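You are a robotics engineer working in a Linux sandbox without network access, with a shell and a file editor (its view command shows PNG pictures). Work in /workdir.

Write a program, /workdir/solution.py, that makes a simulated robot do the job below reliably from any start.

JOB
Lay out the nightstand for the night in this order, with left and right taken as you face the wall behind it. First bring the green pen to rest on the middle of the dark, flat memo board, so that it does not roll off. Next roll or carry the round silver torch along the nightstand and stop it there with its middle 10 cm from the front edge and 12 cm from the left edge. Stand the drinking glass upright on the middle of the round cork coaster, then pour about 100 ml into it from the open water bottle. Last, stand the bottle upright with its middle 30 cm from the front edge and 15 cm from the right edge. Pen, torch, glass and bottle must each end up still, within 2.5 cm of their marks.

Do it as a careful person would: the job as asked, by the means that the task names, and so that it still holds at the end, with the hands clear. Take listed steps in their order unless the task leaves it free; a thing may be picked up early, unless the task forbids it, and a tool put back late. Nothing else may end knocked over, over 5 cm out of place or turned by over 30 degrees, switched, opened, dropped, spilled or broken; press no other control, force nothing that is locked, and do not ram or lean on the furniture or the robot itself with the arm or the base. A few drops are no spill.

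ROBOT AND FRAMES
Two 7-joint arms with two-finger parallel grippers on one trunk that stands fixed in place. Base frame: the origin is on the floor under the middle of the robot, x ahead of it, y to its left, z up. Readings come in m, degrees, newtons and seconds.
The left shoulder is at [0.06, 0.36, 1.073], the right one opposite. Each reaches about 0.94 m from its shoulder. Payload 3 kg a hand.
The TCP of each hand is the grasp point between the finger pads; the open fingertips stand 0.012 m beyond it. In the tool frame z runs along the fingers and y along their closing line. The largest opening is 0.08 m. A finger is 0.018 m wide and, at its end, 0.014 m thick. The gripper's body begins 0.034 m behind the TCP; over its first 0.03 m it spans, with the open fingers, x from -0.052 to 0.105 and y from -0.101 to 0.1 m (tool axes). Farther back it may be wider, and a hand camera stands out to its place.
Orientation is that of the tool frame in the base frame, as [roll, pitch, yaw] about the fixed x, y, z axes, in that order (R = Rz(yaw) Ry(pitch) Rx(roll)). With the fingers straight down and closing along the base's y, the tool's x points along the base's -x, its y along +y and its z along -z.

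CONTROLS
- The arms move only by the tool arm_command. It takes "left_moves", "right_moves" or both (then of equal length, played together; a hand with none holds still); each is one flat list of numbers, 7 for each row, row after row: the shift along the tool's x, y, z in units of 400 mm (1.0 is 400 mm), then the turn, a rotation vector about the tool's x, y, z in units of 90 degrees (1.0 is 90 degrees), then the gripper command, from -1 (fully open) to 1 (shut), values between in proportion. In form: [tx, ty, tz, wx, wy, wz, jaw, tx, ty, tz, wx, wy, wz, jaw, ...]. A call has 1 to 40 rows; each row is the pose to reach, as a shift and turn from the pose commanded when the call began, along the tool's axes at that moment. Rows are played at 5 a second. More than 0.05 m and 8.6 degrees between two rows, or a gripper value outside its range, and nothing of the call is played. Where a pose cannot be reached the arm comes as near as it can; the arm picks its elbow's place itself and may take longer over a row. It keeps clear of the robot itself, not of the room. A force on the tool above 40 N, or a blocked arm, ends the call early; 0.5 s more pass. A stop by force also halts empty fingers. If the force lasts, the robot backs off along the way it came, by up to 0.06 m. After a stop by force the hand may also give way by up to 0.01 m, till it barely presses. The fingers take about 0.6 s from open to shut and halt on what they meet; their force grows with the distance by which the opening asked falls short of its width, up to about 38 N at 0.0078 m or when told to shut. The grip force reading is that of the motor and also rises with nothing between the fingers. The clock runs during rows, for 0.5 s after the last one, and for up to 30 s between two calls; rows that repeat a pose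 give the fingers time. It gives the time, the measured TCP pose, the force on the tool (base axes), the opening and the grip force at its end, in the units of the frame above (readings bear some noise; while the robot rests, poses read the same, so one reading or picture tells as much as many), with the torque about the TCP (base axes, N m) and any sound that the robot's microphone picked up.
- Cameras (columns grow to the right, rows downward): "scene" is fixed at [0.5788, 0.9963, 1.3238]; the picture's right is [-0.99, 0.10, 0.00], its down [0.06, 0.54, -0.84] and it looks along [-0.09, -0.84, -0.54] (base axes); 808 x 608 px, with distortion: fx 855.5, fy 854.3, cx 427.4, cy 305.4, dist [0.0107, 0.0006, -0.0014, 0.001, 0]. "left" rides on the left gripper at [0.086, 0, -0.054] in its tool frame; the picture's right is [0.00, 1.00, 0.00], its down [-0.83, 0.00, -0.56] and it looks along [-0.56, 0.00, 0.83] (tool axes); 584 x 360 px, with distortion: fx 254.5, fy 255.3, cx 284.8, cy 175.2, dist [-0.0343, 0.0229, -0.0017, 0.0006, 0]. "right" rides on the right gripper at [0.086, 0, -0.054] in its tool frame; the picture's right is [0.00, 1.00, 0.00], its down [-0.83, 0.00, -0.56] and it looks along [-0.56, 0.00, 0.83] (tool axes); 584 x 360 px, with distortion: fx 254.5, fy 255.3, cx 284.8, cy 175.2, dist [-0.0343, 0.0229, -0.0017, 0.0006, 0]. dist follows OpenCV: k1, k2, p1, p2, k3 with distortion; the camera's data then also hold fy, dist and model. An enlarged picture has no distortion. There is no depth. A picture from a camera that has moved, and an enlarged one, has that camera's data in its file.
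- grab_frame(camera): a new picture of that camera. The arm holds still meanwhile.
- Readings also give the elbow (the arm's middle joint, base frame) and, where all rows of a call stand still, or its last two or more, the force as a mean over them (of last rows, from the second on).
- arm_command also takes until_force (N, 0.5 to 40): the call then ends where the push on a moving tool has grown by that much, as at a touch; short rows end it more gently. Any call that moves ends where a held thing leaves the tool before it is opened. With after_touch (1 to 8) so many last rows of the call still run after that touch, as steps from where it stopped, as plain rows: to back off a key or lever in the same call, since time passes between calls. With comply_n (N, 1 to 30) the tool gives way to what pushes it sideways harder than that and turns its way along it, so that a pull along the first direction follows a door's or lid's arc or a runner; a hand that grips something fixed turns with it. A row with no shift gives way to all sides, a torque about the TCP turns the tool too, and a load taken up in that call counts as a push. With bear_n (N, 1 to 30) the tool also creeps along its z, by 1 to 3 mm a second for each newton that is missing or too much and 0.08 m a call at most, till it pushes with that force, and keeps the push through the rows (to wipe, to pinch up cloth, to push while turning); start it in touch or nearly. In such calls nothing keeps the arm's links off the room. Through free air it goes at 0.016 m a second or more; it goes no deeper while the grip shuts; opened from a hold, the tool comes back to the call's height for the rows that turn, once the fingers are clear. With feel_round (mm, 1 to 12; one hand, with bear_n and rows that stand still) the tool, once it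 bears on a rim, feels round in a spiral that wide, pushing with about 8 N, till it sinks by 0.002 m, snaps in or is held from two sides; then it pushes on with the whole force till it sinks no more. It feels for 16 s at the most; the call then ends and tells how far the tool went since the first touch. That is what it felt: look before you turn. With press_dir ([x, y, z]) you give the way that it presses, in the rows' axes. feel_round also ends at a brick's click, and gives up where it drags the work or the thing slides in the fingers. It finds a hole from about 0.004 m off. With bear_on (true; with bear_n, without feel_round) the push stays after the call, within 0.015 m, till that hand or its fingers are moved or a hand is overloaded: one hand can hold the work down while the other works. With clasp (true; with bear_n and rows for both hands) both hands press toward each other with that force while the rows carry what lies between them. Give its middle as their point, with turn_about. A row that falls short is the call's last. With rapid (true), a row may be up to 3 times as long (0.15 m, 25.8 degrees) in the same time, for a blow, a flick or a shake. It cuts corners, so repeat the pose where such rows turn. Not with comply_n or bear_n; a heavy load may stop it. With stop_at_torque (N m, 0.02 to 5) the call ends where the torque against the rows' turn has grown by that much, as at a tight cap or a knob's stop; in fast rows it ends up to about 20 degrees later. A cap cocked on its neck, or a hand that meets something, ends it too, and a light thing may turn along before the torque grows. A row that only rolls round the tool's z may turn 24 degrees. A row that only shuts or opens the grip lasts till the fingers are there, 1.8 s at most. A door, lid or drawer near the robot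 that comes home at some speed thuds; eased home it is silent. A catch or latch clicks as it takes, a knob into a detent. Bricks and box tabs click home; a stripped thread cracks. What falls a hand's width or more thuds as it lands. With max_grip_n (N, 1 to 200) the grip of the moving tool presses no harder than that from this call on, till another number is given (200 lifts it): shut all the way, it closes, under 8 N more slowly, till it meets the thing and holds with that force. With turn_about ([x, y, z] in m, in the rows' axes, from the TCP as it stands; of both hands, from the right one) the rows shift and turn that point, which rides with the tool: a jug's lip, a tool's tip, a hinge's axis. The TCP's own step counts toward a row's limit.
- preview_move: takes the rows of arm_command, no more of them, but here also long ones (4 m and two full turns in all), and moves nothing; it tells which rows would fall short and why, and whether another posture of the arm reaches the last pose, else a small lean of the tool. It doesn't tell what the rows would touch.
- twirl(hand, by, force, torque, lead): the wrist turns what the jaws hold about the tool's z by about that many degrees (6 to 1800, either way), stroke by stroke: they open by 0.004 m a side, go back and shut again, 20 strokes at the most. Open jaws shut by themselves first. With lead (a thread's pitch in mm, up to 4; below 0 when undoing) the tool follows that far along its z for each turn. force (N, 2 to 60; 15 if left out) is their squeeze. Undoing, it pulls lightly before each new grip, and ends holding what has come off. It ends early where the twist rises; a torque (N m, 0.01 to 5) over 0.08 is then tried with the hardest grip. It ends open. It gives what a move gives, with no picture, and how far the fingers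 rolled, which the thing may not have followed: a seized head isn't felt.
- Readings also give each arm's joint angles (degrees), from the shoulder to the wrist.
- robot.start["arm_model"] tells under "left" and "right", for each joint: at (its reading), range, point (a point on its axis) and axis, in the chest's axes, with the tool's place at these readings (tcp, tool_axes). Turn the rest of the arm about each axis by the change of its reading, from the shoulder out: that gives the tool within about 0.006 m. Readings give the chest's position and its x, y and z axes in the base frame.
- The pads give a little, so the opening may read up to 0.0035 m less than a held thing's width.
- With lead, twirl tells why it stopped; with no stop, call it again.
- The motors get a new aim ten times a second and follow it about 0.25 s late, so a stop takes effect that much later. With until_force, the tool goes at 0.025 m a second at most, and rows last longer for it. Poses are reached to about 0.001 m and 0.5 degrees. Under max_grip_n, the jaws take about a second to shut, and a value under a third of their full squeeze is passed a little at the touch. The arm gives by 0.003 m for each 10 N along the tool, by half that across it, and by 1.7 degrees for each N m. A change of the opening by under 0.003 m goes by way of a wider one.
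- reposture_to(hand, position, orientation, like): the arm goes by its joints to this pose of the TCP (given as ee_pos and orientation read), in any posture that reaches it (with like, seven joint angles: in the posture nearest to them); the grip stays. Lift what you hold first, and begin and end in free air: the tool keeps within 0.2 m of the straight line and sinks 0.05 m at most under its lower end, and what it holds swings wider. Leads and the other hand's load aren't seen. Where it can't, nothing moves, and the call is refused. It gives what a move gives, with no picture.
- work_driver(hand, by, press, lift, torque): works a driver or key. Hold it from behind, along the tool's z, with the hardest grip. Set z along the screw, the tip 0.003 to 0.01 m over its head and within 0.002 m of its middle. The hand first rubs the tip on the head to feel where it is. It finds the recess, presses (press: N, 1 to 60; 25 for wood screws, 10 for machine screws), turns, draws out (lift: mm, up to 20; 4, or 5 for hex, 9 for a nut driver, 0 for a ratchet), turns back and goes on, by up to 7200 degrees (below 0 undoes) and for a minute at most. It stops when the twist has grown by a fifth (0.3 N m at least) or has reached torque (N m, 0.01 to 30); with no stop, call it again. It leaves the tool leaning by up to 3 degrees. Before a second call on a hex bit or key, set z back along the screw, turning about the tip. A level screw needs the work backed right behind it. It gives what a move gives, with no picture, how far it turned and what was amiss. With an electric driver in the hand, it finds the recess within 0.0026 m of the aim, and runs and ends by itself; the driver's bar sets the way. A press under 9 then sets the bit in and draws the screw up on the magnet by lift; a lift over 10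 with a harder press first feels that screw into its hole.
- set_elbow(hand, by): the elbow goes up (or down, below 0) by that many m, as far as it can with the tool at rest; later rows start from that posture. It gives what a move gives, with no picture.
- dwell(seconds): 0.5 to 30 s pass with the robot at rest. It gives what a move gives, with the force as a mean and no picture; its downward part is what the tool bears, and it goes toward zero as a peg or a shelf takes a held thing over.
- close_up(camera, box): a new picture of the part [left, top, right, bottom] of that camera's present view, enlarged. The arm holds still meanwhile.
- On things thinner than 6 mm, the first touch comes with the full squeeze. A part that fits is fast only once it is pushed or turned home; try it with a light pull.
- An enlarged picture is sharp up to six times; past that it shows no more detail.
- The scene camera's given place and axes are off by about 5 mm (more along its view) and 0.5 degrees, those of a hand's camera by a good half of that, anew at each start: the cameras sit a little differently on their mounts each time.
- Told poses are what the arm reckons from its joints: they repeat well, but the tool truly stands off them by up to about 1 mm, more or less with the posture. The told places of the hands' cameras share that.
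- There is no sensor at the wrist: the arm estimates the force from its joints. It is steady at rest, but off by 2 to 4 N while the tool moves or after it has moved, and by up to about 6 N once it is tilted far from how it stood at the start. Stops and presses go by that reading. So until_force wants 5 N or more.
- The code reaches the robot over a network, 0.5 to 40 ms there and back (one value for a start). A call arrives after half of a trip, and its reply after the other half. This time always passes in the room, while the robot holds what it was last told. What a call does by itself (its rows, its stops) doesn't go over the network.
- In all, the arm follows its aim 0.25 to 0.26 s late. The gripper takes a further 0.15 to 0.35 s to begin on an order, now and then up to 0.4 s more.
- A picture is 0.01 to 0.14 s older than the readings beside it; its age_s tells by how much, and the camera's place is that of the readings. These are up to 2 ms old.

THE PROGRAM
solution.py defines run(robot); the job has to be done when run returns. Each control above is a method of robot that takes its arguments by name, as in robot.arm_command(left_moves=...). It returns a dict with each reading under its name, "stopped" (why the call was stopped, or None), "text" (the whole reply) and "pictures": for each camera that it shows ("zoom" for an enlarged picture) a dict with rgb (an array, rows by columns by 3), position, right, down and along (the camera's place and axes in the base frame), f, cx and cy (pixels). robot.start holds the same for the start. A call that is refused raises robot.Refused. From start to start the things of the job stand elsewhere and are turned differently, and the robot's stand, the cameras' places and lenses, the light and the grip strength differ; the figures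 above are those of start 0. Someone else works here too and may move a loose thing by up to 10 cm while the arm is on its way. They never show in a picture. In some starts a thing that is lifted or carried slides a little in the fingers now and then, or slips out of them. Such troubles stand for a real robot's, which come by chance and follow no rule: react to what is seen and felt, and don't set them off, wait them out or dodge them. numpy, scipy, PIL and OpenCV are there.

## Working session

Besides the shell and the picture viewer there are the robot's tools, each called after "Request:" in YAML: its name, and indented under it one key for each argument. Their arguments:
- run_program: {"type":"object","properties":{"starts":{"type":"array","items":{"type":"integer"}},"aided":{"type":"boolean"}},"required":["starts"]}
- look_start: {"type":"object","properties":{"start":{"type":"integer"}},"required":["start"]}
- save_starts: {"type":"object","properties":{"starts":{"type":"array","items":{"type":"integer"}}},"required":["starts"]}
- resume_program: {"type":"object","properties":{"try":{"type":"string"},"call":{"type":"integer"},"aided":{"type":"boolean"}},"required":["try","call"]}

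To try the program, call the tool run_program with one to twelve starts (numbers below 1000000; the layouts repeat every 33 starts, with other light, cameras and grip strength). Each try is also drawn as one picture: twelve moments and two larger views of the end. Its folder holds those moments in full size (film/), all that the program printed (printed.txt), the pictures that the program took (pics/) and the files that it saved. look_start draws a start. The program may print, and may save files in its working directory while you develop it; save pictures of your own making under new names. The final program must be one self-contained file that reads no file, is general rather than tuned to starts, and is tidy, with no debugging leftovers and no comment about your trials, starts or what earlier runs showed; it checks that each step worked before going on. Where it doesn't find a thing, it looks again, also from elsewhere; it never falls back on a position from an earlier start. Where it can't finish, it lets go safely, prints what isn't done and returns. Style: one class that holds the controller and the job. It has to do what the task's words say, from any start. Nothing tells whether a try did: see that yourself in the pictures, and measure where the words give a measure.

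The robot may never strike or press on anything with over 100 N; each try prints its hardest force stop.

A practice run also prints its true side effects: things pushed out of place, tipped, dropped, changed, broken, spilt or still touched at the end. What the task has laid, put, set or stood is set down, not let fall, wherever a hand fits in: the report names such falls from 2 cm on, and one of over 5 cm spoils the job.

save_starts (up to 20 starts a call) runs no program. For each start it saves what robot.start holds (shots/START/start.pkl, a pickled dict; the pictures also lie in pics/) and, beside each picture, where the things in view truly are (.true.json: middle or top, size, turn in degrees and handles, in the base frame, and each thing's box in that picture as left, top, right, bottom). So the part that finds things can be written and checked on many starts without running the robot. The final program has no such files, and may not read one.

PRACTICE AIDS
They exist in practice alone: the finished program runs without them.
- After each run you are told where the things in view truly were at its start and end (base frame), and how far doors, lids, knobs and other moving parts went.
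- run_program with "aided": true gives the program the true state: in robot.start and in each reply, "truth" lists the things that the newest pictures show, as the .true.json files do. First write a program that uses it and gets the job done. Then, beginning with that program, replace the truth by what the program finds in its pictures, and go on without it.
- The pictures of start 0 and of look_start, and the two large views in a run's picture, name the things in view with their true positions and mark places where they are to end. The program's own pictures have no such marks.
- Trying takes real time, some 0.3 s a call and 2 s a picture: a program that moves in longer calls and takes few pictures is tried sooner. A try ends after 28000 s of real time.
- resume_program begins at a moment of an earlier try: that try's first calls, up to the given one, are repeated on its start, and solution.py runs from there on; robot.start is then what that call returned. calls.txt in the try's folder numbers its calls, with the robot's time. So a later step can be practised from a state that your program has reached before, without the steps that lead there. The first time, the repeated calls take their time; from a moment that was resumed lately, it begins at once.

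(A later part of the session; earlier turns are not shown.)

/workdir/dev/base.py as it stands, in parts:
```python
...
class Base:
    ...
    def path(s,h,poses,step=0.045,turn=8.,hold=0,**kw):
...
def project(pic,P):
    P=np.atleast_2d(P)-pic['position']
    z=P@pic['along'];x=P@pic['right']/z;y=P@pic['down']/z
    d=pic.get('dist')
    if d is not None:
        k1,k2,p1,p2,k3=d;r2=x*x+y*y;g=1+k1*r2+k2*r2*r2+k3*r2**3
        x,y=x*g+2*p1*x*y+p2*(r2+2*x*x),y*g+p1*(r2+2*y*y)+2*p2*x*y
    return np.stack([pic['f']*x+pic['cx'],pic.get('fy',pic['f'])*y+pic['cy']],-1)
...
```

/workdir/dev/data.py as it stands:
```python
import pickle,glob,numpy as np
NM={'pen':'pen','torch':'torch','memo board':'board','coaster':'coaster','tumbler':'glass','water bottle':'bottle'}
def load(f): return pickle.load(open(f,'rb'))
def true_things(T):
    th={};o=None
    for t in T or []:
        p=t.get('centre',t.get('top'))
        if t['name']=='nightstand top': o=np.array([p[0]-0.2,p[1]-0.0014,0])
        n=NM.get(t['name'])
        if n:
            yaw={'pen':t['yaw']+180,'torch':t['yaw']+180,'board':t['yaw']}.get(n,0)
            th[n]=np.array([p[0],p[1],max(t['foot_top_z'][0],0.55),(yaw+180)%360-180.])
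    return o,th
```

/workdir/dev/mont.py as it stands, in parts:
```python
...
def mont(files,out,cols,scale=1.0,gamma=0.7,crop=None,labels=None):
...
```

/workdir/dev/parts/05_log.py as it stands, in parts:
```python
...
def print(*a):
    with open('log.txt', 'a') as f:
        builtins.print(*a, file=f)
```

Request:
run_program:
  starts: [99,100,101,102,103,104,105,106,107,108,109]
  aided: true

```text
start 99: the program ran to its end; ended at 43 s after 27 calls; force stops 0; side effects: none; picture: runs/009_start99/film.png
truly, at the start (base frame, m): pen middle [0.456, 0.107, 0.555], turned -90.0 degrees; memo board middle [0.54, -0.2, 0.554], turned 0.0 degrees; torch middle [0.427, -0.165, 0.572], turned -90.0 degrees; nightstand top top [0.59, -0.023, 0.55], turned -90.0 degrees; tumbler middle [0.686, -0.151, 0.596], turned -7.0 degrees; coaster middle [0.615, -0.025, 0.553], turned -6.0 degrees; water bottle middle [0.764, -0.051, 0.637], turned 161.0 degrees; do-not-disturb switch middle [0.792, 0.146, 0.823], turned to -3.5 degrees (shut -4.0, open 4.0); make-up-room switch middle [0.792, 0.112, 0.823], turned to -3.5 degrees (shut -4.0, open 4.0); left lamp switch middle [0.792, 0.06, 0.823], turned to -3.5 degrees (shut -4.0, open 4.0); right lamp switch middle [0.792, 0.026, 0.823], turned to -3.5 degrees (shut -4.0, open 4.0); telephone handset middle [0.681, 0.161, 0.602], turned -90.0 degrees; telephone key star middle [0.628, 0.114, 0.583], slid to -0.0 (shut 0.0, open 0.002); telephone redial key middle [0.606, 0.111, 0.581], slid to -0.0 (shut 0.0, open 0.002); telephone key 7 middle [0.646, 0.114, 0.585], slid to -0.0 (shut 0.0, open 0.002); telephone key 4 middle [0.663, 0.114, 0.587], slid to -0.0 (shut 0.0, open 0.002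)
truly, at the end (base frame, m): pen middle [0.456, 0.107, 0.555], turned -90.0 degrees; memo board middle [0.54, -0.2, 0.554], turned 0.0 degrees; torch middle [0.437, -0.107, 0.572], turned -89.0 degrees; nightstand top top [0.59, -0.023, 0.55], turned -90.0 degrees; tumbler middle [0.686, -0.151, 0.596], turned -7.0 degrees; coaster middle [0.615, -0.025, 0.553], turned -6.0 degrees; water bottle middle [0.764, -0.051, 0.637], turned 161.0 degrees; do-not-disturb switch middle [0.792, 0.146, 0.823], turned to -3.5 degrees (shut -4.0, open 4.0); make-up-room switch middle [0.792, 0.112, 0.823], turned to -3.5 degrees (shut -4.0, open 4.0); left lamp switch middle [0.792, 0.06, 0.823], turned to -3.5 degrees (shut -4.0, open 4.0); right lamp switch middle [0.792, 0.026, 0.823], turned to -3.5 degrees (shut -4.0, open 4.0); tote bag middle [0.486, -0.638, 0.724]; master switch middle [0.792, -0.043, 0.823], turned to 3.5 degrees (shut -4.0, open 4.0); left pillow middle [0.684, 0.558, 0.721]
truly, parts that move: do-not-disturb switch turns from -4 (shut) to 4 (open) degrees: -3.5 at the start, -3.5 to -3.5 on the way, -3.5 at the end; make-up-room switch turns from -4 (shut) to 4 (open) degrees: -3.5 at the start, -3.5 to -3.5 on the way, -3.5 at the end; left lamp switch turns from -4 (shut) to 4 (open) degrees: -3.5 at the start, -3.5 to -3.5 on the way, -3.5 at the end; right lamp switch turns from -4 (shut) to 4 (open) degrees: -3.5 at the start, -3.5 to -3.5 on the way, -3.5 at the end; telephone key star slides from 0 (shut) to 2 (open) mm: -0 at the start, -0 to -0 on the way, -0 at the end; telephone redial key slides from 0 (shut) to 2 (open) mm: -0 at the start, -0 to -0 on the way, -0 at the end; telephone key 7 slides from 0 (shut) to 2 (open) mm: -0 at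 the start, -0 to -0 on the way, -0 at the end; telephone key 4 slides from 0 (shut) to 2 (open) mm: -0 at the start, -0 to -0 on the way, -0 at the end

start 100: the program ran to its end; ended at 38 s after 26 calls; force stops 0; side effects: none; picture: runs/009_start100/film.png
truly, at the start (base frame, m): pen middle [0.524, 0.089, 0.555], turned -90.0 degrees; memo board middle [0.54, -0.15, 0.554], turned 0.0 degrees; torch middle [0.445, -0.006, 0.572], turned -90.0 degrees; nightstand top top [0.59, 0.026, 0.55], turned -90.0 degrees; tumbler middle [0.68, -0.09, 0.596], turned -90.0 degrees; coaster middle [0.595, 0.027, 0.553], turned 178.0 degrees; water bottle middle [0.767, -0.03, 0.637], turned -87.0 degrees; do-not-disturb switch middle [0.792, 0.196, 0.823], turned to -3.5 degrees (shut -4.0, open 4.0); make-up-room switch middle [0.792, 0.162, 0.823], turned to -3.5 degrees (shut -4.0, open 4.0); left lamp switch middle [0.792, 0.11, 0.823], turned to -3.5 degrees (shut -4.0, open 4.0); right lamp switch middle [0.792, 0.076, 0.823], turned to -3.5 degrees (shut -4.0, open 4.0); master switch middle [0.792, 0.007, 0.823], turned to 3.5 degrees (shut -4.0, open 4.0); telephone handset middle [0.682, 0.211, 0.602], turned -90.0 degrees; telephone key star middle [0.628, 0.164, 0.583], slid to -0.0 (shut 0.0, open 0.002); telephone key 7 middle [0.646, 0.164, 0.585], slid to -0.0 (shut 0.0, open 0.002); telephone redial key middle [0.606, 0.161, 0.581], slid to -0.0 (shut 0.0, open 0.002)
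truly, at the end (base frame, m): pen middle [0.524, 0.089, 0.555], turned -90.0 degrees; memo board middle [0.54, -0.15, 0.554], turned 0.0 degrees; torch middle [0.445, -0.006, 0.572], turned -90.0 degrees; nightstand top top [0.59, 0.026, 0.55], turned -90.0 degrees; tumbler middle [0.68, -0.09, 0.596], turned -90.0 degrees; coaster middle [0.595, 0.027, 0.553], turned 178.0 degrees; water bottle middle [0.767, -0.03, 0.637], turned -87.0 degrees; do-not-disturb switch middle [0.792, 0.196, 0.823], turned to -3.5 degrees (shut -4.0, open 4.0); make-up-room switch middle [0.792, 0.162, 0.823], turned to -3.5 degrees (shut -4.0, open 4.0); left lamp switch middle [0.792, 0.11, 0.823], turned to -3.5 degrees (shut -4.0, open 4.0); right lamp switch middle [0.792, 0.076, 0.823], turned to -3.5 degrees (shut -4.0, open 4.0); tote bag middle [0.485, -0.588, 0.724]; master switch middle [0.792, 0.007, 0.823], turned to 3.5 degrees (shut -4.0, open 4.0); left pillow middle [0.684, 0.608, 0.721]
truly, parts that move: do-not-disturb switch turns from -4 (shut) to 4 (open) degrees: -3.5 at the start, -3.5 to -3.5 on the way, -3.5 at the end; make-up-room switch turns from -4 (shut) to 4 (open) degrees: -3.5 at the start, -3.5 to -3.5 on the way, -3.5 at the end; left lamp switch turns from -4 (shut) to 4 (open) degrees: -3.5 at the start, -3.5 to -3.5 on the way, -3.5 at the end; right lamp switch turns from -4 (shut) to 4 (open) degrees: -3.5 at the start, -3.5 to -3.5 on the way, -3.5 at the end; master switch turns from -4 (shut) to 4 (open) degrees: 3.5 at the start, 3.5 to 3.5 on the way, 3.5 at the end; telephone key star slides from 0 (shut) to 2 (open) mm: -0 at the start, -0 to -0 on the way, -0 at the end; telephone key 7 slides from 0 (shut) to 2 (open) mm: -0 at the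 start, -0 to -0 on the way, -0 at the end; telephone redial key slides from 0 (shut) to 2 (open) mm: -0 at the start, -0 to -0 on the way, -0 at the end

start 101: the program ran to its end; ended at 40 s after 25 calls; force stops 0; side effects: none; picture: runs/009_start101/film.png
truly, at the start (base frame, m): pen middle [0.558, 0.208, 0.555], turned -90.0 degrees; memo board middle [0.553, -0.149, 0.554], turned -77.0 degrees; torch middle [0.471, 0.073, 0.572], turned -90.0 degrees; nightstand top top [0.64, 0.027, 0.55], turned -90.0 degrees; tumbler middle [0.706, -0.127, 0.596], turned 93.0 degrees; coaster middle [0.616, -0.007, 0.553], turned 88.0 degrees; water bottle middle [0.807, -0.036, 0.637], turned 14.0 degrees; do-not-disturb switch middle [0.842, 0.196, 0.823], turned to -3.5 degrees (shut -4.0, open 4.0); tote bag middle [0.535, -0.588, 0.724]; make-up-room switch middle [0.842, 0.162, 0.823], turned to -3.5 degrees (shut -4.0, open 4.0); left lamp switch middle [0.842, 0.11, 0.823], turned to -3.5 degrees (shut -4.0, open 4.0); right lamp switch middle [0.842, 0.076, 0.823], turned to -3.5 degrees (shut -4.0, open 4.0); telephone redial key middle [0.656, 0.161, 0.581], slid to -0.0 (shut 0.0, open 0.002); near pillow middle [0.763, -0.543, 0.695]; telephone key star middle [0.678, 0.164, 0.583], slid to -0.0 (shut 0.0, open 0.002); telephone speaker key middle [0.656, 0.124, 0.581], slid to -0.0 (shut 0.0, open 0.002)
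truly, at the end (base frame, m): pen middle [0.558, 0.208, 0.555], turned -90.0 degrees; memo board middle [0.553, -0.149, 0.554], turned -77.0 degrees; torch middle [0.471, 0.073, 0.572], turned -90.0 degrees; nightstand top top [0.64, 0.027, 0.55], turned -90.0 degrees; tumbler middle [0.706, -0.127, 0.596], turned 93.0 degrees; coaster middle [0.616, -0.007, 0.553], turned 88.0 degrees; water bottle middle [0.807, -0.036, 0.637], turned 14.0 degrees; do-not-disturb switch middle [0.842, 0.196, 0.823], turned to -3.5 degrees (shut -4.0, open 4.0); make-up-room switch middle [0.842, 0.162, 0.823], turned to -3.5 degrees (shut -4.0, open 4.0); left lamp switch middle [0.842, 0.11, 0.823], turned to -3.5 degrees (shut -4.0, open 4.0); right lamp switch middle [0.842, 0.076, 0.823], turned to -3.5 degrees (shut -4.0, open 4.0); tote bag middle [0.536, -0.588, 0.724]; master switch middle [0.842, 0.007, 0.823], turned to 3.5 degrees (shut -4.0, open 4.0); left pillow middle [0.734, 0.608, 0.721]
truly, parts that move: do-not-disturb switch turns from -4 (shut) to 4 (open) degrees: -3.5 at the start, -3.5 to -3.5 on the way, -3.5 at the end; make-up-room switch turns from -4 (shut) to 4 (open) degrees: -3.5 at the start, -3.5 to -3.5 on the way, -3.5 at the end; left lamp switch turns from -4 (shut) to 4 (open) degrees: -3.5 at the start, -3.5 to -3.5 on the way, -3.5 at the end; right lamp switch turns from -4 (shut) to 4 (open) degrees: -3.5 at the start, -3.5 to -3.5 on the way, -3.5 at the end; telephone redial key slides from 0 (shut) to 2 (open) mm: -0 at the start, -0 to -0 on the way, -0 at the end; telephone key star slides from 0 (shut) to 2 (open) mm: -0 at the start, -0 to -0 on the way, -0 at the end; telephone speaker key slides from 0 (shut) to 2 (open) mm: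 -0 at the start, -0 to -0 on the way, -0 at the end; master switch turns from -4 (shut) to 4 (open) degrees: 3.5 at the start, 3.5 to 3.5 on the way, 3.5 at the end

start 102: the program crashed; ended at 30 s after 22 calls; force stops 0; side effects: none; picture: runs/009_start102/film.png
truly, at the start (base frame, m): pen middle [0.596, 0.143, 0.555], turned -90.0 degrees; memo board middle [0.59, -0.15, 0.554], turned 0.0 degrees; torch middle [0.496, -0.095, 0.572], turned -90.0 degrees; nightstand top top [0.64, 0.027, 0.55], turned -90.0 degrees; tumbler middle [0.81, -0.056, 0.596], turned 11.0 degrees; coaster middle [0.64, 0.01, 0.553], turned -90.0 degrees; water bottle middle [0.759, 0.051, 0.637], turned -102.0 degrees; do-not-disturb switch middle [0.842, 0.196, 0.823], turned to -3.5 degrees (shut -4.0, open 4.0); make-up-room switch middle [0.842, 0.162, 0.823], turned to -3.5 degrees (shut -4.0, open 4.0); left lamp switch middle [0.842, 0.11, 0.823], turned to -3.5 degrees (shut -4.0, open 4.0); right lamp switch middle [0.842, 0.076, 0.823], turned to -3.5 degrees (shut -4.0, open 4.0); master switch middle [0.842, 0.007, 0.823], turned to 3.5 degrees (shut -4.0, open 4.0); telephone handset middle [0.731, 0.211, 0.602], turned -90.0 degrees; tote bag middle [0.536, -0.588, 0.724]; telephone key star middle [0.678, 0.164, 0.583], slid to -0.0 (shut 0.0, open 0.002); telephone key 7 middle [0.696, 0.164, 0.585], slid to -0.0 (shut 0.0, open 0.002)
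truly, at the end (base frame, m): pen middle [0.596, 0.143, 0.555], turned -90.0 degrees; memo board middle [0.59, -0.15, 0.554], turned 0.0 degrees; torch middle [0.496, -0.095, 0.572], turned -90.0 degrees; nightstand top top [0.64, 0.027, 0.55], turned -90.0 degrees; tumbler middle [0.81, -0.056, 0.596], turned 11.0 degrees; coaster middle [0.64, 0.01, 0.553], turned -90.0 degrees; water bottle middle [0.759, 0.051, 0.637], turned -102.0 degrees; do-not-disturb switch middle [0.842, 0.196, 0.823], turned to -3.5 degrees (shut -4.0, open 4.0); make-up-room switch middle [0.842, 0.162, 0.823], turned to -3.5 degrees (shut -4.0, open 4.0); left lamp switch middle [0.842, 0.11, 0.823], turned to -3.5 degrees (shut -4.0, open 4.0); right lamp switch middle [0.842, 0.076, 0.823], turned to -3.5 degrees (shut -4.0, open 4.0); tote bag middle [0.536, -0.588, 0.724]; master switch middle [0.842, 0.007, 0.823], turned to 3.5 degrees (shut -4.0, open 4.0); left pillow middle [0.734, 0.608, 0.721]
truly, parts that move: do-not-disturb switch turns from -4 (shut) to 4 (open) degrees: -3.5 at the start, -3.5 to -3.5 on the way, -3.5 at the end; make-up-room switch turns from -4 (shut) to 4 (open) degrees: -3.5 at the start, -3.5 to -3.5 on the way, -3.5 at the end; left lamp switch turns from -4 (shut) to 4 (open) degrees: -3.5 at the start, -3.5 to -3.5 on the way, -3.5 at the end; right lamp switch turns from -4 (shut) to 4 (open) degrees: -3.5 at the start, -3.5 to -3.5 on the way, -3.5 at the end; master switch turns from -4 (shut) to 4 (open) degrees: 3.5 at the start, 3.5 to 3.5 on the way, 3.5 at the end; telephone key star slides from 0 (shut) to 2 (open) mm: -0 at the start, -0 to -0 on the way, -0 at the end; telephone key 7 slides from 0 (shut) to 2 (open) mm: -0 at the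 start, -0 to -0 on the way, -0 at the end; telephone redial key slides from 0 (shut) to 2 (open) mm: -0 at the start, -0 to -0 on the way, -0 at the end
Traceback (most recent call last):
  File "solution.py", line 819, in run
    Collect(robot).run()
    ~~~~~~~~~~~~~~~~~~^^
  File "solution.py", line 813, in run
    self.move(plan[0], plan[3])
    ~~~~~~~~~^^^^^^^^^^^^^^^^^^
  File "solution.py", line 518, in move
    stopped = self.send(hand, rows[:, :3], self.rotation(rows), **options)
  File "solution.py", line 508, in send
    self.state = self.robot.arm_command(**{hand + '_moves': rows.ravel().tolist()}, **options)
                 ~~~~~~~~~~~~~~~~~~~~~~^^^^^^^^^^^^^^^^^^^^^^^^^^^^^^^^^^^^^^^^^^^^^^^^^^^^^^^
Refused: row 1 steps farther than a row can; nothing moved

start 103: the program ran to its end; ended at 40 s after 25 calls; force stops 0; side effects: none; picture: runs/009_start103/film.png
truly, at the start (base frame, m): pen middle [0.561, 0.13, 0.555], turned -90.0 degrees; memo board middle [0.59, -0.1, 0.554], turned 0.0 degrees; torch middle [0.489, -0.081, 0.572], turned -90.0 degrees; nightstand top top [0.64, 0.076, 0.55], turned -90.0 degrees; tumbler middle [0.714, -0.068, 0.596], turned -68.0 degrees; coaster middle [0.673, 0.063, 0.553], turned 168.0 degrees; water bottle middle [0.794, 0.03, 0.637], turned 80.0 degrees; make-up-room switch middle [0.842, 0.212, 0.823], turned to -3.5 degrees (shut -4.0, open 4.0); do-not-disturb switch middle [0.842, 0.246, 0.823], turned to -3.5 degrees (shut -4.0, open 4.0); left lamp switch middle [0.842, 0.16, 0.823], turned to -3.5 degrees (shut -4.0, open 4.0); right lamp switch middle [0.842, 0.126, 0.823], turned to -3.5 degrees (shut -4.0, open 4.0); telephone redial key middle [0.656, 0.211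, 0.581], slid to -0.0 (shut 0.0, open 0.002); telephone speaker key middle [0.656, 0.174, 0.581], slid to -0.0 (shut 0.0, open 0.002); telephone key star middle [0.678, 0.214, 0.583], slid to -0.0 (shut 0.0, open 0.002); telephone key 0 middle [0.678, 0.195, 0.583], slid to -0.0 (shut 0.0, open 0.002); telephone key hash middle [0.678, 0.177, 0.583], slid to -0.0 (shut 0.0, open 0.002)
truly, at the end (base frame, m): pen middle [0.561, 0.13, 0.555], turned -90.0 degrees; memo board middle [0.59, -0.1, 0.554], turned 0.0 degrees; torch middle [0.489, -0.081, 0.572], turned -90.0 degrees; nightstand top top [0.64, 0.076, 0.55], turned -90.0 degrees; tumbler middle [0.714, -0.068, 0.596], turned -68.0 degrees; coaster middle [0.673, 0.063, 0.553], turned 168.0 degrees; water bottle middle [0.794, 0.03, 0.637], turned 80.0 degrees; do-not-disturb switch middle [0.842, 0.246, 0.823], turned to -3.5 degrees (shut -4.0, open 4.0); make-up-room switch middle [0.842, 0.212, 0.823], turned to -3.5 degrees (shut -4.0, open 4.0); left lamp switch middle [0.842, 0.16, 0.823], turned to -3.5 degrees (shut -4.0, open 4.0); right lamp switch middle [0.842, 0.126, 0.823], turned to -3.5 degrees (shut -4.0, open 4.0); tote bag middle [0.535, -0.538, 0.724]; master switch middle [0.842, 0.057, 0.823], turned to 3.5 degrees (shut -4.0, open 4.0); left pillow middle [0.734, 0.658, 0.721]
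truly, parts that move: make-up-room switch turns from -4 (shut) to 4 (open) degrees: -3.5 at the start, -3.5 to -3.5 on the way, -3.5 at the end; do-not-disturb switch turns from -4 (shut) to 4 (open) degrees: -3.5 at the start, -3.5 to -3.5 on the way, -3.5 at the end; left lamp switch turns from -4 (shut) to 4 (open) degrees: -3.5 at the start, -3.5 to -3.5 on the way, -3.5 at the end; right lamp switch turns from -4 (shut) to 4 (open) degrees: -3.5 at the start, -3.5 to -3.5 on the way, -3.5 at the end; telephone redial key slides from 0 (shut) to 2 (open) mm: -0 at the start, -0 to -0 on the way, -0 at the end; telephone speaker key slides from 0 (shut) to 2 (open) mm: -0 at the start, -0 to -0 on the way, -0 at the end; telephone key star slides from 0 (shut) to 2 (open) mm: -0 at the start, -0 to -0 on the way, -0 at the end; telephone key 0 slides from 0 (shut) to 2 (open) mm: -0 at the start, -0 to -0 on the way, -0 at the end

start 104: the program ran to its end; ended at 39 s after 21 calls; force stops 0; side effects: none; picture: runs/009_start104/film.png
truly, at the start (base frame, m): pen middle [0.546, 0.1, 0.555], turned -90.0 degrees; memo board middle [0.527, -0.138, 0.554], turned 104.0 degrees; torch middle [0.482, 0.098, 0.572], turned -90.0 degrees; nightstand top top [0.64, 0.076, 0.55], turned -90.0 degrees; tumbler middle [0.727, -0.08, 0.596], turned -29.0 degrees; coaster middle [0.64, 0.06, 0.553], turned -90.0 degrees; water bottle middle [0.783, 0.044, 0.637], turned 144.0 degrees; do-not-disturb switch middle [0.842, 0.246, 0.823], turned to -3.5 degrees (shut -4.0, open 4.0); make-up-room switch middle [0.842, 0.212, 0.823], turned to -3.5 degrees (shut -4.0, open 4.0); left lamp switch middle [0.842, 0.16, 0.823], turned to -3.5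 degrees (shut -4.0, open 4.0); right lamp switch middle [0.842, 0.126, 0.823], turned to -3.5 degrees (shut -4.0, open 4.0); telephone handset middle [0.732, 0.261, 0.602], turned -90.0 degrees; master switch middle [0.842, 0.057, 0.823], turned to 3.5 degrees (shut -4.0, open 4.0); telephone redial key middle [0.656, 0.211, 0.581], slid to -0.0 (shut 0.0, open 0.002); telephone key star middle [0.678, 0.214, 0.583], slid to -0.0 (shut 0.0, open 0.002); telephone key 7 middle [0.696, 0.214, 0.585], slid to -0.0 (shut 0.0, open 0.002)
truly, at the end (base frame, m): pen middle [0.546, 0.1, 0.555], turned -90.0 degrees; memo board middle [0.527, -0.138, 0.554], turned 104.0 degrees; torch middle [0.482, 0.098, 0.572], turned -90.0 degrees; nightstand top top [0.64, 0.076, 0.55], turned -90.0 degrees; tumbler middle [0.727, -0.08, 0.596], turned -29.0 degrees; coaster middle [0.64, 0.06, 0.553], turned -90.0 degrees; water bottle middle [0.783, 0.044, 0.637], turned 144.0 degrees; do-not-disturb switch middle [0.842, 0.246, 0.823], turned to -3.5 degrees (shut -4.0, open 4.0); make-up-room switch middle [0.842, 0.212, 0.823], turned to -3.5 degrees (shut -4.0, open 4.0); left lamp switch middle [0.842, 0.16, 0.823], turned to -3.5 degrees (shut -4.0, open 4.0); tote bag middle [0.535, -0.538, 0.724]; right lamp switch middle [0.842, 0.126, 0.823], turned to -3.5 degrees (shut -4.0, open 4.0); master switch middle [0.842, 0.057, 0.823], turned to 3.5 degrees (shut -4.0, open 4.0); left pillow middle [0.734, 0.658, 0.721]; telephone handset middle [0.732, 0.261, 0.602], turned -90.0 degrees
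truly, parts that move: do-not-disturb switch turns from -4 (shut) to 4 (open) degrees: -3.5 at the start, -3.5 to -3.5 on the way, -3.5 at the end; make-up-room switch turns from -4 (shut) to 4 (open) degrees: -3.5 at the start, -3.5 to -3.5 on the way, -3.5 at the end; left lamp switch turns from -4 (shut) to 4 (open) degrees: -3.5 at the start, -3.5 to -3.5 on the way, -3.5 at the end; right lamp switch turns from -4 (shut) to 4 (open) degrees: -3.5 at the start, -3.5 to -3.5 on the way, -3.5 at the end; master switch turns from -4 (shut) to 4 (open) degrees: 3.5 at the start, 3.5 to 3.5 on the way, 3.5 at the end; telephone redial key slides from 0 (shut) to 2 (open) mm: -0 at the start, -0 to -0 on the way, -0 at the end; telephone key star slides from 0 (shut) to 2 (open) mm: -0 at the start, -0 to -0 on the way, -0 at the end; telephone key 7 slides from 0 (shut) to 2 (open) mm: -0 at the start, -0 to -0 on the way, -0 at the end

start 105: the program ran to its end; ended at 35 s after 23 calls; force stops 0; side effects: none; picture: runs/009_start105/film.png
truly, at the start (base frame, m): pen middle [0.529, 0.222, 0.555], turned -90.0 degrees; memo board middle [0.59, -0.15, 0.554], turned 0.0 degrees; torch middle [0.496, -0.026, 0.572], turned -90.0 degrees; nightstand top top [0.64, 0.026, 0.55], turned -90.0 degrees; tumbler middle [0.761, -0.053, 0.596], turned -119.0 degrees; coaster middle [0.64, 0.01, 0.553], turned -90.0 degrees; water bottle middle [0.759, 0.051, 0.637], turned -102.0 degrees; make-up-room switch middle [0.842, 0.162, 0.823], turned to -3.5 degrees (shut -4.0, open 4.0); do-not-disturb switch middle [0.842, 0.196, 0.823], turned to -3.5 degrees (shut -4.0, open 4.0); left lamp switch middle [0.842, 0.11, 0.823], turned to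 -3.5 degrees (shut -4.0, open 4.0); right lamp switch middle [0.842, 0.076, 0.823], turned to -3.5 degrees (shut -4.0, open 4.0); telephone redial key middle [0.656, 0.161, 0.581], slid to -0.0 (shut 0.0, open 0.002); telephone speaker key middle [0.656, 0.124, 0.581], slid to -0.0 (shut 0.0, open 0.002); telephone key star middle [0.678, 0.164, 0.583], slid to -0.0 (shut 0.0, open 0.002); master switch middle [0.842, 0.007, 0.823], turned to 3.5 degrees (shut -4.0, open 4.0); telephone key 0 middle [0.678, 0.145, 0.583], slid to -0.0 (shut 0.0, open 0.002)
truly, at the end (base frame, m): pen middle [0.529, 0.222, 0.555], turned -90.0 degrees; memo board middle [0.59, -0.15, 0.554], turned 0.0 degrees; torch middle [0.496, -0.026, 0.572], turned -90.0 degrees; nightstand top top [0.64, 0.026, 0.55], turned -90.0 degrees; tumbler middle [0.761, -0.053, 0.596], turned -119.0 degrees; coaster middle [0.64, 0.01, 0.553], turned -90.0 degrees; water bottle middle [0.759, 0.051, 0.637], turned -102.0 degrees; do-not-disturb switch middle [0.842, 0.196, 0.823], turned to -3.5 degrees (shut -4.0, open 4.0); make-up-room switch middle [0.842, 0.162, 0.823], turned to -3.5 degrees (shut -4.0, open 4.0); left lamp switch middle [0.842, 0.11, 0.823], turned to -3.5 degrees (shut -4.0, open 4.0); right lamp switch middle [0.842, 0.076, 0.823], turned to -3.5 degrees (shut -4.0, open 4.0); tote bag middle [0.535, -0.588, 0.724]; master switch middle [0.842, 0.007, 0.823], turned to 3.5 degrees (shut -4.0, open 4.0); left pillow middle [0.734, 0.608, 0.721]
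truly, parts that move: make-up-room switch turns from -4 (shut) to 4 (open) degrees: -3.5 at the start, -3.5 to -3.5 on the way, -3.5 at the end; do-not-disturb switch turns from -4 (shut) to 4 (open) degrees: -3.5 at the start, -3.5 to -3.5 on the way, -3.5 at the end; left lamp switch turns from -4 (shut) to 4 (open) degrees: -3.5 at the start, -3.5 to -3.5 on the way, -3.5 at the end; right lamp switch turns from -4 (shut) to 4 (open) degrees: -3.5 at the start, -3.5 to -3.5 on the way, -3.5 at the end; telephone redial key slides from 0 (shut) to 2 (open) mm: -0 at the start, -0 to -0 on the way, -0 at the end; telephone speaker key slides from 0 (shut) to 2 (open) mm: -0 at the start, -0 to -0 on the way, -0 at the end; telephone key star slides from 0 (shut) to 2 (open) mm: -0 at the start, -0 to -0 on the way, -0 at the end; master switch turns from -4 (shut) to 4 (open) degrees: 3.5 at the start, 3.5 to 3.5 on the way, 3.5 at the end

start 106: the program ran to its end; ended at 41 s after 27 calls; force stops 0; side effects: none; picture: runs/009_start106/film.png
truly, at the start (base frame, m): pen middle [0.479, 0.247, 0.555], turned -90.0 degrees; memo board middle [0.54, -0.1, 0.554], turned 0.0 degrees; torch middle [0.444, -0.081, 0.572], turned -90.0 degrees; nightstand top top [0.59, 0.077, 0.55], turned -90.0 degrees; tumbler middle [0.756, -0.026, 0.596], turned -173.0 degrees; coaster middle [0.59, 0.06, 0.553], turned -90.0 degrees; water bottle middle [0.744, 0.072, 0.637], turned -111.0 degrees; do-not-disturb switch middle [0.792, 0.246, 0.823], turned to -3.5 degrees (shut -4.0, open 4.0); make-up-room switch middle [0.792, 0.212, 0.823], turned to -3.5 degrees (shut -4.0, open 4.0); left lamp switch middle [0.792, 0.16, 0.823], turned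 to -3.5 degrees (shut -4.0, open 4.0); right lamp switch middle [0.792, 0.126, 0.823], turned to -3.5 degrees (shut -4.0, open 4.0); master switch middle [0.792, 0.057, 0.823], turned to 3.5 degrees (shut -4.0, open 4.0); telephone handset middle [0.681, 0.261, 0.602], turned -90.0 degrees; telephone redial key middle [0.606, 0.211, 0.581], slid to -0.0 (shut 0.0, open 0.002); telephone key star middle [0.628, 0.214, 0.583], slid to -0.0 (shut 0.0, open 0.002); telephone key 7 middle [0.646, 0.214, 0.585], slid to -0.0 (shut 0.0, open 0.002)
truly, at the end (base frame, m): pen middle [0.479, 0.247, 0.555], turned -90.0 degrees; memo board middle [0.54, -0.1, 0.554], turned 0.0 degrees; torch middle [0.444, -0.081, 0.572], turned -90.0 degrees; nightstand top top [0.59, 0.077, 0.55], turned -90.0 degrees; tumbler middle [0.756, -0.026, 0.596], turned -173.0 degrees; coaster middle [0.59, 0.06, 0.553], turned -90.0 degrees; water bottle middle [0.744, 0.072, 0.637], turned -111.0 degrees; do-not-disturb switch middle [0.792, 0.246, 0.823], turned to -3.5 degrees (shut -4.0, open 4.0); make-up-room switch middle [0.792, 0.212, 0.823], turned to -3.5 degrees (shut -4.0, open 4.0); left lamp switch middle [0.792, 0.16, 0.823], turned to -3.5 degrees (shut -4.0, open 4.0); right lamp switch middle [0.792, 0.126, 0.823], turned to -3.5 degrees (shut -4.0, open 4.0); tote bag middle [0.486, -0.538, 0.724]; master switch middle [0.792, 0.057, 0.823], turned to 3.5 degrees (shut -4.0, open 4.0); left pillow middle [0.684, 0.658, 0.721]
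truly, parts that move: do-not-disturb switch turns from -4 (shut) to 4 (open) degrees: -3.5 at the start, -3.5 to -3.5 on the way, -3.5 at the end; make-up-room switch turns from -4 (shut) to 4 (open) degrees: -3.5 at the start, -3.5 to -3.5 on the way, -3.5 at the end; left lamp switch turns from -4 (shut) to 4 (open) degrees: -3.5 at the start, -3.5 to -3.5 on the way, -3.5 at the end; right lamp switch turns from -4 (shut) to 4 (open) degrees: -3.5 at the start, -3.5 to -3.5 on the way, -3.5 at the end; master switch turns from -4 (shut) to 4 (open) degrees: 3.5 at the start, 3.5 to 3.5 on the way, 3.5 at the end; telephone redial key slides from 0 (shut) to 2 (open) mm: -0 at the start, -0 to -0 on the way, -0 at the end; telephone key star slides from 0 (shut) to 2 (open) mm: -0 at the start, -0 to -0 on the way, -0 at the end; telephone key 7 slides from 0 (shut) to 2 (open) mm: -0 at the start, -0 to -0 on the way, -0 at the end

start 107: the program ran to its end; ended at 41 s after 26 calls; force stops 0; side effects: none; picture: runs/009_start107/film.png
truly, at the start (base frame, m): pen middle [0.428, 0.009, 0.555], turned -90.0 degrees; memo board middle [0.54, -0.15, 0.554], turned 0.0 degrees; torch middle [0.449, -0.174, 0.572], turned -90.0 degrees; nightstand top top [0.59, 0.027, 0.55], turned -90.0 degrees; tumbler middle [0.758, -0.089, 0.596], turned 27.0 degrees; coaster middle [0.59, 0.01, 0.553], turned -90.0 degrees; water bottle middle [0.741, 0.019, 0.637], turned -8.0 degrees; make-up-room switch middle [0.792, 0.162, 0.823], turned to -3.5 degrees (shut -4.0, open 4.0); do-not-disturb switch middle [0.792, 0.196, 0.823], turned to -3.5 degrees (shut -4.0, open 4.0); left lamp switch middle [0.792, 0.11, 0.823], turned to -3.5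 degrees (shut -4.0, open 4.0); right lamp switch middle [0.792, 0.076, 0.823], turned to -3.5 degrees (shut -4.0, open 4.0); master switch middle [0.792, 0.007, 0.823], turned to 3.5 degrees (shut -4.0, open 4.0); telephone handset middle [0.681, 0.211, 0.602], turned -90.0 degrees; telephone key star middle [0.628, 0.164, 0.583], slid to -0.0 (shut 0.0, open 0.002); telephone key 7 middle [0.646, 0.164, 0.585], slid to -0.0 (shut 0.0, open 0.002); telephone redial key middle [0.606, 0.161, 0.581], slid to -0.0 (shut 0.0, open 0.002)
truly, at the end (base frame, m): pen middle [0.428, 0.009, 0.555], turned -90.0 degrees; memo board middle [0.54, -0.15, 0.554], turned 0.0 degrees; torch middle [0.449, -0.174, 0.572], turned -90.0 degrees; nightstand top top [0.59, 0.027, 0.55], turned -90.0 degrees; tumbler middle [0.758, -0.089, 0.596], turned 27.0 degrees; coaster middle [0.59, 0.01, 0.553], turned -90.0 degrees; water bottle middle [0.741, 0.019, 0.637], turned -8.0 degrees; do-not-disturb switch middle [0.792, 0.196, 0.823], turned to -3.5 degrees (shut -4.0, open 4.0); make-up-room switch middle [0.792, 0.162, 0.823], turned to -3.5 degrees (shut -4.0, open 4.0); left lamp switch middle [0.792, 0.11, 0.823], turned to -3.5 degrees (shut -4.0, open 4.0); right lamp switch middle [0.792, 0.076, 0.823], turned to -3.5 degrees (shut -4.0, open 4.0); tote bag middle [0.486, -0.588, 0.724]; master switch middle [0.792, 0.007, 0.823], turned to 3.5 degrees (shut -4.0, open 4.0); left pillow middle [0.684, 0.608, 0.721]
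truly, parts that move: make-up-room switch turns from -4 (shut) to 4 (open) degrees: -3.5 at the start, -3.5 to -3.5 on the way, -3.5 at the end; do-not-disturb switch turns from -4 (shut) to 4 (open) degrees: -3.5 at the start, -3.5 to -3.5 on the way, -3.5 at the end; left lamp switch turns from -4 (shut) to 4 (open) degrees: -3.5 at the start, -3.5 to -3.5 on the way, -3.5 at the end; right lamp switch turns from -4 (shut) to 4 (open) degrees: -3.5 at the start, -3.5 to -3.5 on the way, -3.5 at the end; master switch turns from -4 (shut) to 4 (open) degrees: 3.5 at the start, 3.5 to 3.5 on the way, 3.5 at the end; telephone key star slides from 0 (shut) to 2 (open) mm: -0 at the start, -0 to -0 on the way, -0 at the end; telephone key 7 slides from 0 (shut) to 2 (open) mm: -0 at the start, -0 to -0 on the way, -0 at the end; telephone redial key slides from 0 (shut) to 2 (open) mm: -0 at the start, -0 to -0 on the way, -0 at the end

start 108: the program ran to its end; ended at 47 s after 28 calls; force stops 0; side effects: none; picture: runs/009_start108/film.png
truly, at the start (base frame, m): pen middle [0.516, 0.28, 0.555], turned -90.0 degrees; memo board middle [0.59, -0.1, 0.554], turned 0.0 degrees; torch middle [0.502, 0.1, 0.572], turned -90.0 degrees; nightstand top top [0.64, 0.076, 0.55], turned -90.0 degrees; tumbler middle [0.757, -0.021, 0.596], turned -58.0 degrees; coaster middle [0.64, 0.06, 0.553], turned -90.0 degrees; water bottle middle [0.787, 0.09, 0.637], turned 129.0 degrees; do-not-disturb switch middle [0.842, 0.246, 0.823], turned to -3.5 degrees (shut -4.0, open 4.0); make-up-room switch middle [0.842, 0.212, 0.823], turned to -3.5 degrees (shut -4.0, open 4.0); left lamp switch middle [0.842, 0.16, 0.823], turned to -3.5 degrees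 (shut -4.0, open 4.0); right lamp switch middle [0.842, 0.126, 0.823], turned to -3.5 degrees (shut -4.0, open 4.0); master switch middle [0.842, 0.057, 0.823], turned to 3.5 degrees (shut -4.0, open 4.0); telephone redial key middle [0.656, 0.211, 0.581], slid to -0.0 (shut 0.0, open 0.002); telephone handset middle [0.732, 0.261, 0.602], turned -90.0 degrees; telephone key star middle [0.678, 0.214, 0.583], slid to -0.0 (shut 0.0, open 0.002); telephone key 0 middle [0.678, 0.195, 0.583], slid to -0.0 (shut 0.0, open 0.002)
truly, at the end (base frame, m): pen middle [0.516, 0.28, 0.555], turned -90.0 degrees; memo board middle [0.59, -0.1, 0.554], turned 0.0 degrees; torch middle [0.502, 0.1, 0.572], turned -90.0 degrees; nightstand top top [0.64, 0.076, 0.55], turned -90.0 degrees; tumbler middle [0.757, -0.021, 0.596], turned -58.0 degrees; coaster middle [0.64, 0.06, 0.553], turned -90.0 degrees; water bottle middle [0.787, 0.09, 0.637], turned 129.0 degrees; do-not-disturb switch middle [0.842, 0.246, 0.823], turned to -3.5 degrees (shut -4.0, open 4.0); make-up-room switch middle [0.842, 0.212, 0.823], turned to -3.5 degrees (shut -4.0, open 4.0); left lamp switch middle [0.842, 0.16, 0.823], turned to -3.5 degrees (shut -4.0, open 4.0); right lamp switch middle [0.842, 0.126, 0.823], turned to -3.5 degrees (shut -4.0, open 4.0); tote bag middle [0.535, -0.538, 0.724]; master switch middle [0.842, 0.057, 0.823], turned to 3.5 degrees (shut -4.0, open 4.0); left pillow middle [0.734, 0.658, 0.721]
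truly, parts that move: do-not-disturb switch turns from -4 (shut) to 4 (open) degrees: -3.5 at the start, -3.5 to -3.5 on the way, -3.5 at the end; make-up-room switch turns from -4 (shut) to 4 (open) degrees: -3.5 at the start, -3.5 to -3.5 on the way, -3.5 at the end; left lamp switch turns from -4 (shut) to 4 (open) degrees: -3.5 at the start, -3.5 to -3.5 on the way, -3.5 at the end; right lamp switch turns from -4 (shut) to 4 (open) degrees: -3.5 at the start, -3.5 to -3.5 on the way, -3.5 at the end; master switch turns from -4 (shut) to 4 (open) degrees: 3.5 at the start, 3.5 to 3.5 on the way, 3.5 at the end; telephone redial key slides from 0 (shut) to 2 (open) mm: -0 at the start, -0 to -0 on the way, -0 at the end; telephone key star slides from 0 (shut) to 2 (open) mm: -0 at the start, -0 to -0 on the way, -0 at the end; telephone key 0 slides from 0 (shut) to 2 (open) mm: -0 at the start, -0 to -0 on the way, -0 at the end

start 109: the program ran to its end; ended at 43 s after 27 calls; force stops 0; side effects: none; picture: runs/009_start109/film.png
truly, at the start (base frame, m): pen middle [0.482, 0.16, 0.555], turned -90.0 degrees; memo board middle [0.54, -0.2, 0.554], turned 0.0 degrees; torch middle [0.438, -0.124, 0.572], turned -90.0 degrees; nightstand top top [0.59, -0.023, 0.55], turned -90.0 degrees; tumbler middle [0.681, -0.164, 0.596], turned 83.0 degrees; coaster middle [0.59, -0.04, 0.553], turned -90.0 degrees; water bottle middle [0.747, -0.037, 0.637], turned -33.0 degrees; do-not-disturb switch middle [0.792, 0.146, 0.823], turned to -3.5 degrees (shut -4.0, open 4.0); make-up-room switch middle [0.792, 0.112, 0.823], turned to -3.5 degrees (shut -4.0, open 4.0); left lamp switch middle [0.792, 0.06, 0.823], turned to -3.5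 degrees (shut -4.0, open 4.0); right lamp switch middle [0.792, 0.026, 0.823], turned to -3.5 degrees (shut -4.0, open 4.0); master switch middle [0.792, -0.043, 0.823], turned to 3.5 degrees (shut -4.0, open 4.0); telephone handset middle [0.681, 0.161, 0.602], turned -90.0 degrees; telephone key 7 middle [0.646, 0.114, 0.585], slid to -0.0 (shut 0.0, open 0.002); telephone key 4 middle [0.663, 0.114, 0.587], slid to -0.0 (shut 0.0, open 0.002); telephone key star middle [0.628, 0.114, 0.583], slid to -0.0 (shut 0.0, open 0.002)
truly, at the end (base frame, m): pen middle [0.482, 0.16, 0.555], turned -90.0 degrees; memo board middle [0.54, -0.2, 0.554], turned 0.0 degrees; torch middle [0.438, -0.124, 0.572], turned -90.0 degrees; nightstand top top [0.59, -0.023, 0.55], turned -90.0 degrees; tumbler middle [0.681, -0.164, 0.596], turned 83.0 degrees; coaster middle [0.59, -0.04, 0.553], turned -90.0 degrees; water bottle middle [0.747, -0.037, 0.637], turned -33.0 degrees; do-not-disturb switch middle [0.792, 0.146, 0.823], turned to -3.5 degrees (shut -4.0, open 4.0); make-up-room switch middle [0.792, 0.112, 0.823], turned to -3.5 degrees (shut -4.0, open 4.0); left lamp switch middle [0.792, 0.06, 0.823], turned to -3.5 degrees (shut -4.0, open 4.0); right lamp switch middle [0.792, 0.026, 0.823], turned to -3.5 degrees (shut -4.0, open 4.0); tote bag middle [0.486, -0.638, 0.724]; master switch middle [0.792, -0.043, 0.823], turned to 3.5 degrees (shut -4.0, open 4.0); left pillow middle [0.684, 0.558, 0.721]
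truly, parts that move: do-not-disturb switch turns from -4 (shut) to 4 (open) degrees: -3.5 at the start, -3.5 to -3.5 on the way, -3.5 at the end; make-up-room switch turns from -4 (shut) to 4 (open) degrees: -3.5 at the start, -3.5 to -3.5 on the way, -3.5 at the end; left lamp switch turns from -4 (shut) to 4 (open) degrees: -3.5 at the start, -3.5 to -3.5 on the way, -3.5 at the end; right lamp switch turns from -4 (shut) to 4 (open) degrees: -3.5 at the start, -3.5 to -3.5 on the way, -3.5 at the end; master switch turns from -4 (shut) to 4 (open) degrees: 3.5 at the start, 3.5 to 3.5 on the way, 3.5 at the end; telephone key 7 slides from 0 (shut) to 2 (open) mm: -0 at the start, -0 to -0 on the way, -0 at the end; telephone key 4 slides from 0 (shut) to 2 (open) mm: -0 at the start, -0 to -0 on the way, -0 at the end; telephone key star slides from 0 (shut) to 2 (open) mm: -0 at the start, -0 to -0 on the way, -0 at the end
```

```bash
cd /workdir/runs; cut -c1-200 009_start102/log.txt; tail -5 009_start102/calls.txt | cut -c1-600; grep -h "MOVED\|stop" 009_start*/log.txt; cut -c1-200 009_start99/log.txt
```

```text
  plan pen: ('left', ('pen', 0.018), 'mark') cost 7.2 pose [0.0, 0.0, 0.015, -90.0, 0.0, 4.0, 0.0]
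  home left [-2.0, -4.0, 1.0, 136.0, 24.0, 55.0, -27.0]
  plan torch: ('right', ('torch', 0.052), 'mark') cost 2.2 pose [0.0, 0.021, 0.024, 90.0, 0.0, -12.0, 0.0]
  home right [1.0, -5.0, 7.0, 136.0, 26.0, 53.0, -19.0]
  plan glass: ('right', ('rim', 0.026), 'mark') cost 6.0 pose [-0.016, -0.034, 0.083, -25.0, 28.0, 2.5, 0.0]
  home right [-1.0, -5.0, 9.0, 136.0, 27.0, 52.0, -19.0]
  plan bottle: ('right', ('body', 0.08), 'mark') cost 3.5 pose [-0.003, 0.0, 0.099, 180.0, -70.0, 0.0, 0.0]
17 22.6 s arm_command
18 26.3 s arm_command
19 27.0 s arm_command
20 27.0 s close_up
21 30.0 s arm_command
  MOVED torch [0.01, 0.058, 0.0, 1.0] tilt 0
  plan pen: ('right', ('pen', 0.026), 'mark') cost 1.8 pose [0.0, 0.0, 0.013, 90.0, 0.0, 0.0, 0.0]
  home right [-2.0, -14.0, 4.0, 145.0, 26.0, 54.0, -24.0]
  plan torch: ('left', ('torch', 0.052), 'aside') cost 8.0 pose [0.0, 0.021, 0.022, -90.0, 0.0, 0.0, 0.0]
  MOVED torch [0.01, 0.058, 0.0, 1.0] tilt 0
  home left [1.0, -12.0, 4.0, 146.0, 27.0, 52.0, -22.0]
  plan glass: ('left', ('rim', 0.026), 'mark') cost 1.9 pose [-0.003, 0.037, 0.083, 5.0, 15.0, -2.5, 0.0]
  home left [-1.0, -12.0, 6.0, 145.0, 27.0, 52.0, -23.0]
  plan bottle: ('left', ('neck', 0.056), 'aside') cost 10.2 pose [0.0, 0.0, 0.16, -5.0, 42.0, 0.0, 0.0]
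  home left [-1.0, -12.0, 6.0, 146.0, 27.0, 52.0, -23.0]
```

```bash
cd /workdir/dev; cat > col.py <<'E'
from data import *; from base import *; import cv2
def samp(pic,P):
    uv=project(pic,np.array(P)); h,w=pic['rgb'].shape[:2]; ok=(uv[:,0]>2)&(uv[:,0]<w-3)&(uv[:,1]>2)&(uv[:,1]<h-3)
    if not ok.any(): return np.full(3,np.nan)
    im=cv2.blur(pic['rgb'].astype(np.float32),(3,3)); u=np.round(uv[ok]).astype(int); return np.median(im[u[:,1],u[:,0]],0)
def ax(t,s,z): return [t[:3]+[k*np.cos(np.radians(t[3])),k*np.sin(np.radians(t[3])),z] for k in s]
rows={}
for f in sorted(glob.glob('/workdir/runs/009*/p*survey*')+glob.glob('/workdir/runs/008*/p00[34]*survey*')):
    d=load(f);p=d['pic'];th=d['things'];o=d['origin']
    g=lambda us,vs,z:[o+[u,v,z] for u in us for v in vs]
    c=dict(wood=samp(p,g(np.linspace(.03,.18,9),np.linspace(-.25,.25,15),.55)),woodback=samp(p,g([.33,.36,.38],np.linspace(-.17,.04,9),.55)),wall=samp(p,[o+[.408,v,z] for v in(-.1,-.05,0,.05,.1) for z in(.62,.68)]),
      bed=samp(p,g([0,.05,.1,.15],[.32,.35,.38],.57)),board=samp(p,[th['board'][:3]+[a,b,.007] for a in(-.03,0,.03) for b in(-.03,0,.03)]),coaster=samp(p,[th['coaster'][:3]+[a,b,.006] for a in(-.02,0,.02) for b in(-.02,0,.02)]),
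      torch=samp(p,ax(th['torch'],np.linspace(-.07,.07,15),.02)),glass=samp(p,[th['glass'][:3]+[a,b,z] for a in(-.015,.015) for b in(-.015,.015) for z in(.02,.05,.07)]),bottle=samp(p,[th['bottle'][:3]+[a,b,z] for a in(-.01,.01) for b in(-.01,.01) for z in(.02,.05,.08,.11)]),
      phone=samp(p,g([.24,.28,.32],[.18,.19],.62)),floor=samp(p,g([-.15,-.2],[-.1,0,.1],.3)))
    im=p['rgb'].astype(float); m=(im[...,1]>1.35*im[...,0])&(im[...,1]>1.25*im[...,2])&(im[...,1]>35); c['green']=np.median(im[m],0); 
    c['p90']=np.median(im[im.min(2)>np.percentile(im.min(2),75)],0)
    for k,v in c.items(): rows.setdefault(k,[]).append(v)
ref=np.array(rows['p90'])
np.set_printoptions(precision=2,suppress=True,linewidth=150)
print('ref',ref.min(0),ref.max(0),(ref[:,0]/ref[:,1]).min(),(ref[:,0]/ref[:,1]).max(),(ref[:,2]/ref[:,1]).min(),(ref[:,2]/ref[:,1]).max())
for k,v in rows.items():
    v=np.array(v);n=v/ref
    q=lambda x:np.nanpercentile(x,[0,50,100])
    print('%9s'%k,np.nanmedian(v,0),'G',q(n[:,1]),'R/G',q(n[:,0]/n[:,1]),'B/G',q(n[:,2]/n[:,1]))
E
python col.py
python - <<'E'
import sys; sys.path.insert(0,'/workdir/dev')
from data import *; from mont import mont
fs=sorted(glob.glob('/workdir/runs/009_start*/p00[12]*'))[:12]
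ims=[load(f) for f in fs]
print([(round(d['pic']['f'],1),round(d['pic']['cx'],1),round(d['pic']['cy'],1),d['pic']['rgb'].shape) for d in ims[:3]])
mont([d['pic']['rgb'] for d in ims],'/workdir/dev/m1.png',3,1.0,gamma=1.0,labels=[f[-36:] for f in fs])
E
```

```text
ref [104. 110. 106.] [139. 146. 143.] 0.8888888888888888 1.0683760683760684 0.905982905982906 1.017391304347826
     wood [61.39 29.17 18.44] G [0.23 0.24 0.25] R/G [2.06 2.18 2.32] B/G [0.59 0.65 0.7 ]
 woodback [56.33 40.17 33.22] G [0.17 0.33 0.44] R/G [1.19 1.52 2.81] B/G [0.32 0.86 0.95]
     wall [38.08  7.86  1.56] G [0.04 0.06 0.09] R/G [3.95 5.02 6.84] B/G [0.12 0.21 0.32]
      bed [118.67 120.86 113.78] G [0.96 0.98 1.01] R/G [0.99 1.   1.01] B/G [0.96 0.97 0.98]
    board [32.22 32.44 35.78] G [0.26 0.28 0.33] R/G [0.93 0.98 1.04] B/G [1.05 1.09 1.12]
  coaster [130.56  97.72  61.72] G [0.75 0.81 0.85] R/G [1.35 1.38 1.41] B/G [0.63 0.65 0.67]
    torch [114.72 112.78 102.61] G [0.6  0.96 1.57] R/G [1.01 1.05 1.1 ] B/G [0.92 0.94 1.01]
    glass [52.56 48.22 43.97] G [0.33 0.38 0.47] R/G [1.04 1.13 1.21] B/G [0.91 0.94 0.97]
   bottle [77.47 73.33 70.42] G [0.43 0.61 0.94] R/G [1.   1.09 1.22] B/G [0.81 0.95 1.05]
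    phone [129.11 110.94  51.25] G [0.87 0.91 0.95] R/G [1.19 1.2  1.21] B/G [0.46 0.47 0.5 ]
    floor [nan nan nan] G [nan nan nan] R/G [nan nan nan] B/G [nan nan nan]
    green [43.  69.  39.5] G [0.52 0.55 0.61] R/G [0.58 0.63 0.7 ] B/G [0.56 0.59 0.62]
      p90 [119. 122. 120.] G [1. 1. 1.] R/G [1. 1. 1.] B/G [1. 1. 1.]
[(251.9, 285.7, 174.1, (359, 584, 3)), (251.9, 285.7, 174.1, (359, 584, 3)), (251.9, 285.7, 174.1, (359, 584, 3))]/workdir/dev/col.py:24: RuntimeWarning: All-NaN slice encountered
  print('%9s'%k,np.nanmedian(v,0),'G',q(n[:,1]),'R/G',q(n[:,0]/n[:,1]),'B/G',q(n[:,2]/n[:,1]))
numpy/lib/_nanfunctions_impl.py:1406: RuntimeWarning: All-NaN slice encountered
  return _nanquantile_unchecked(
```

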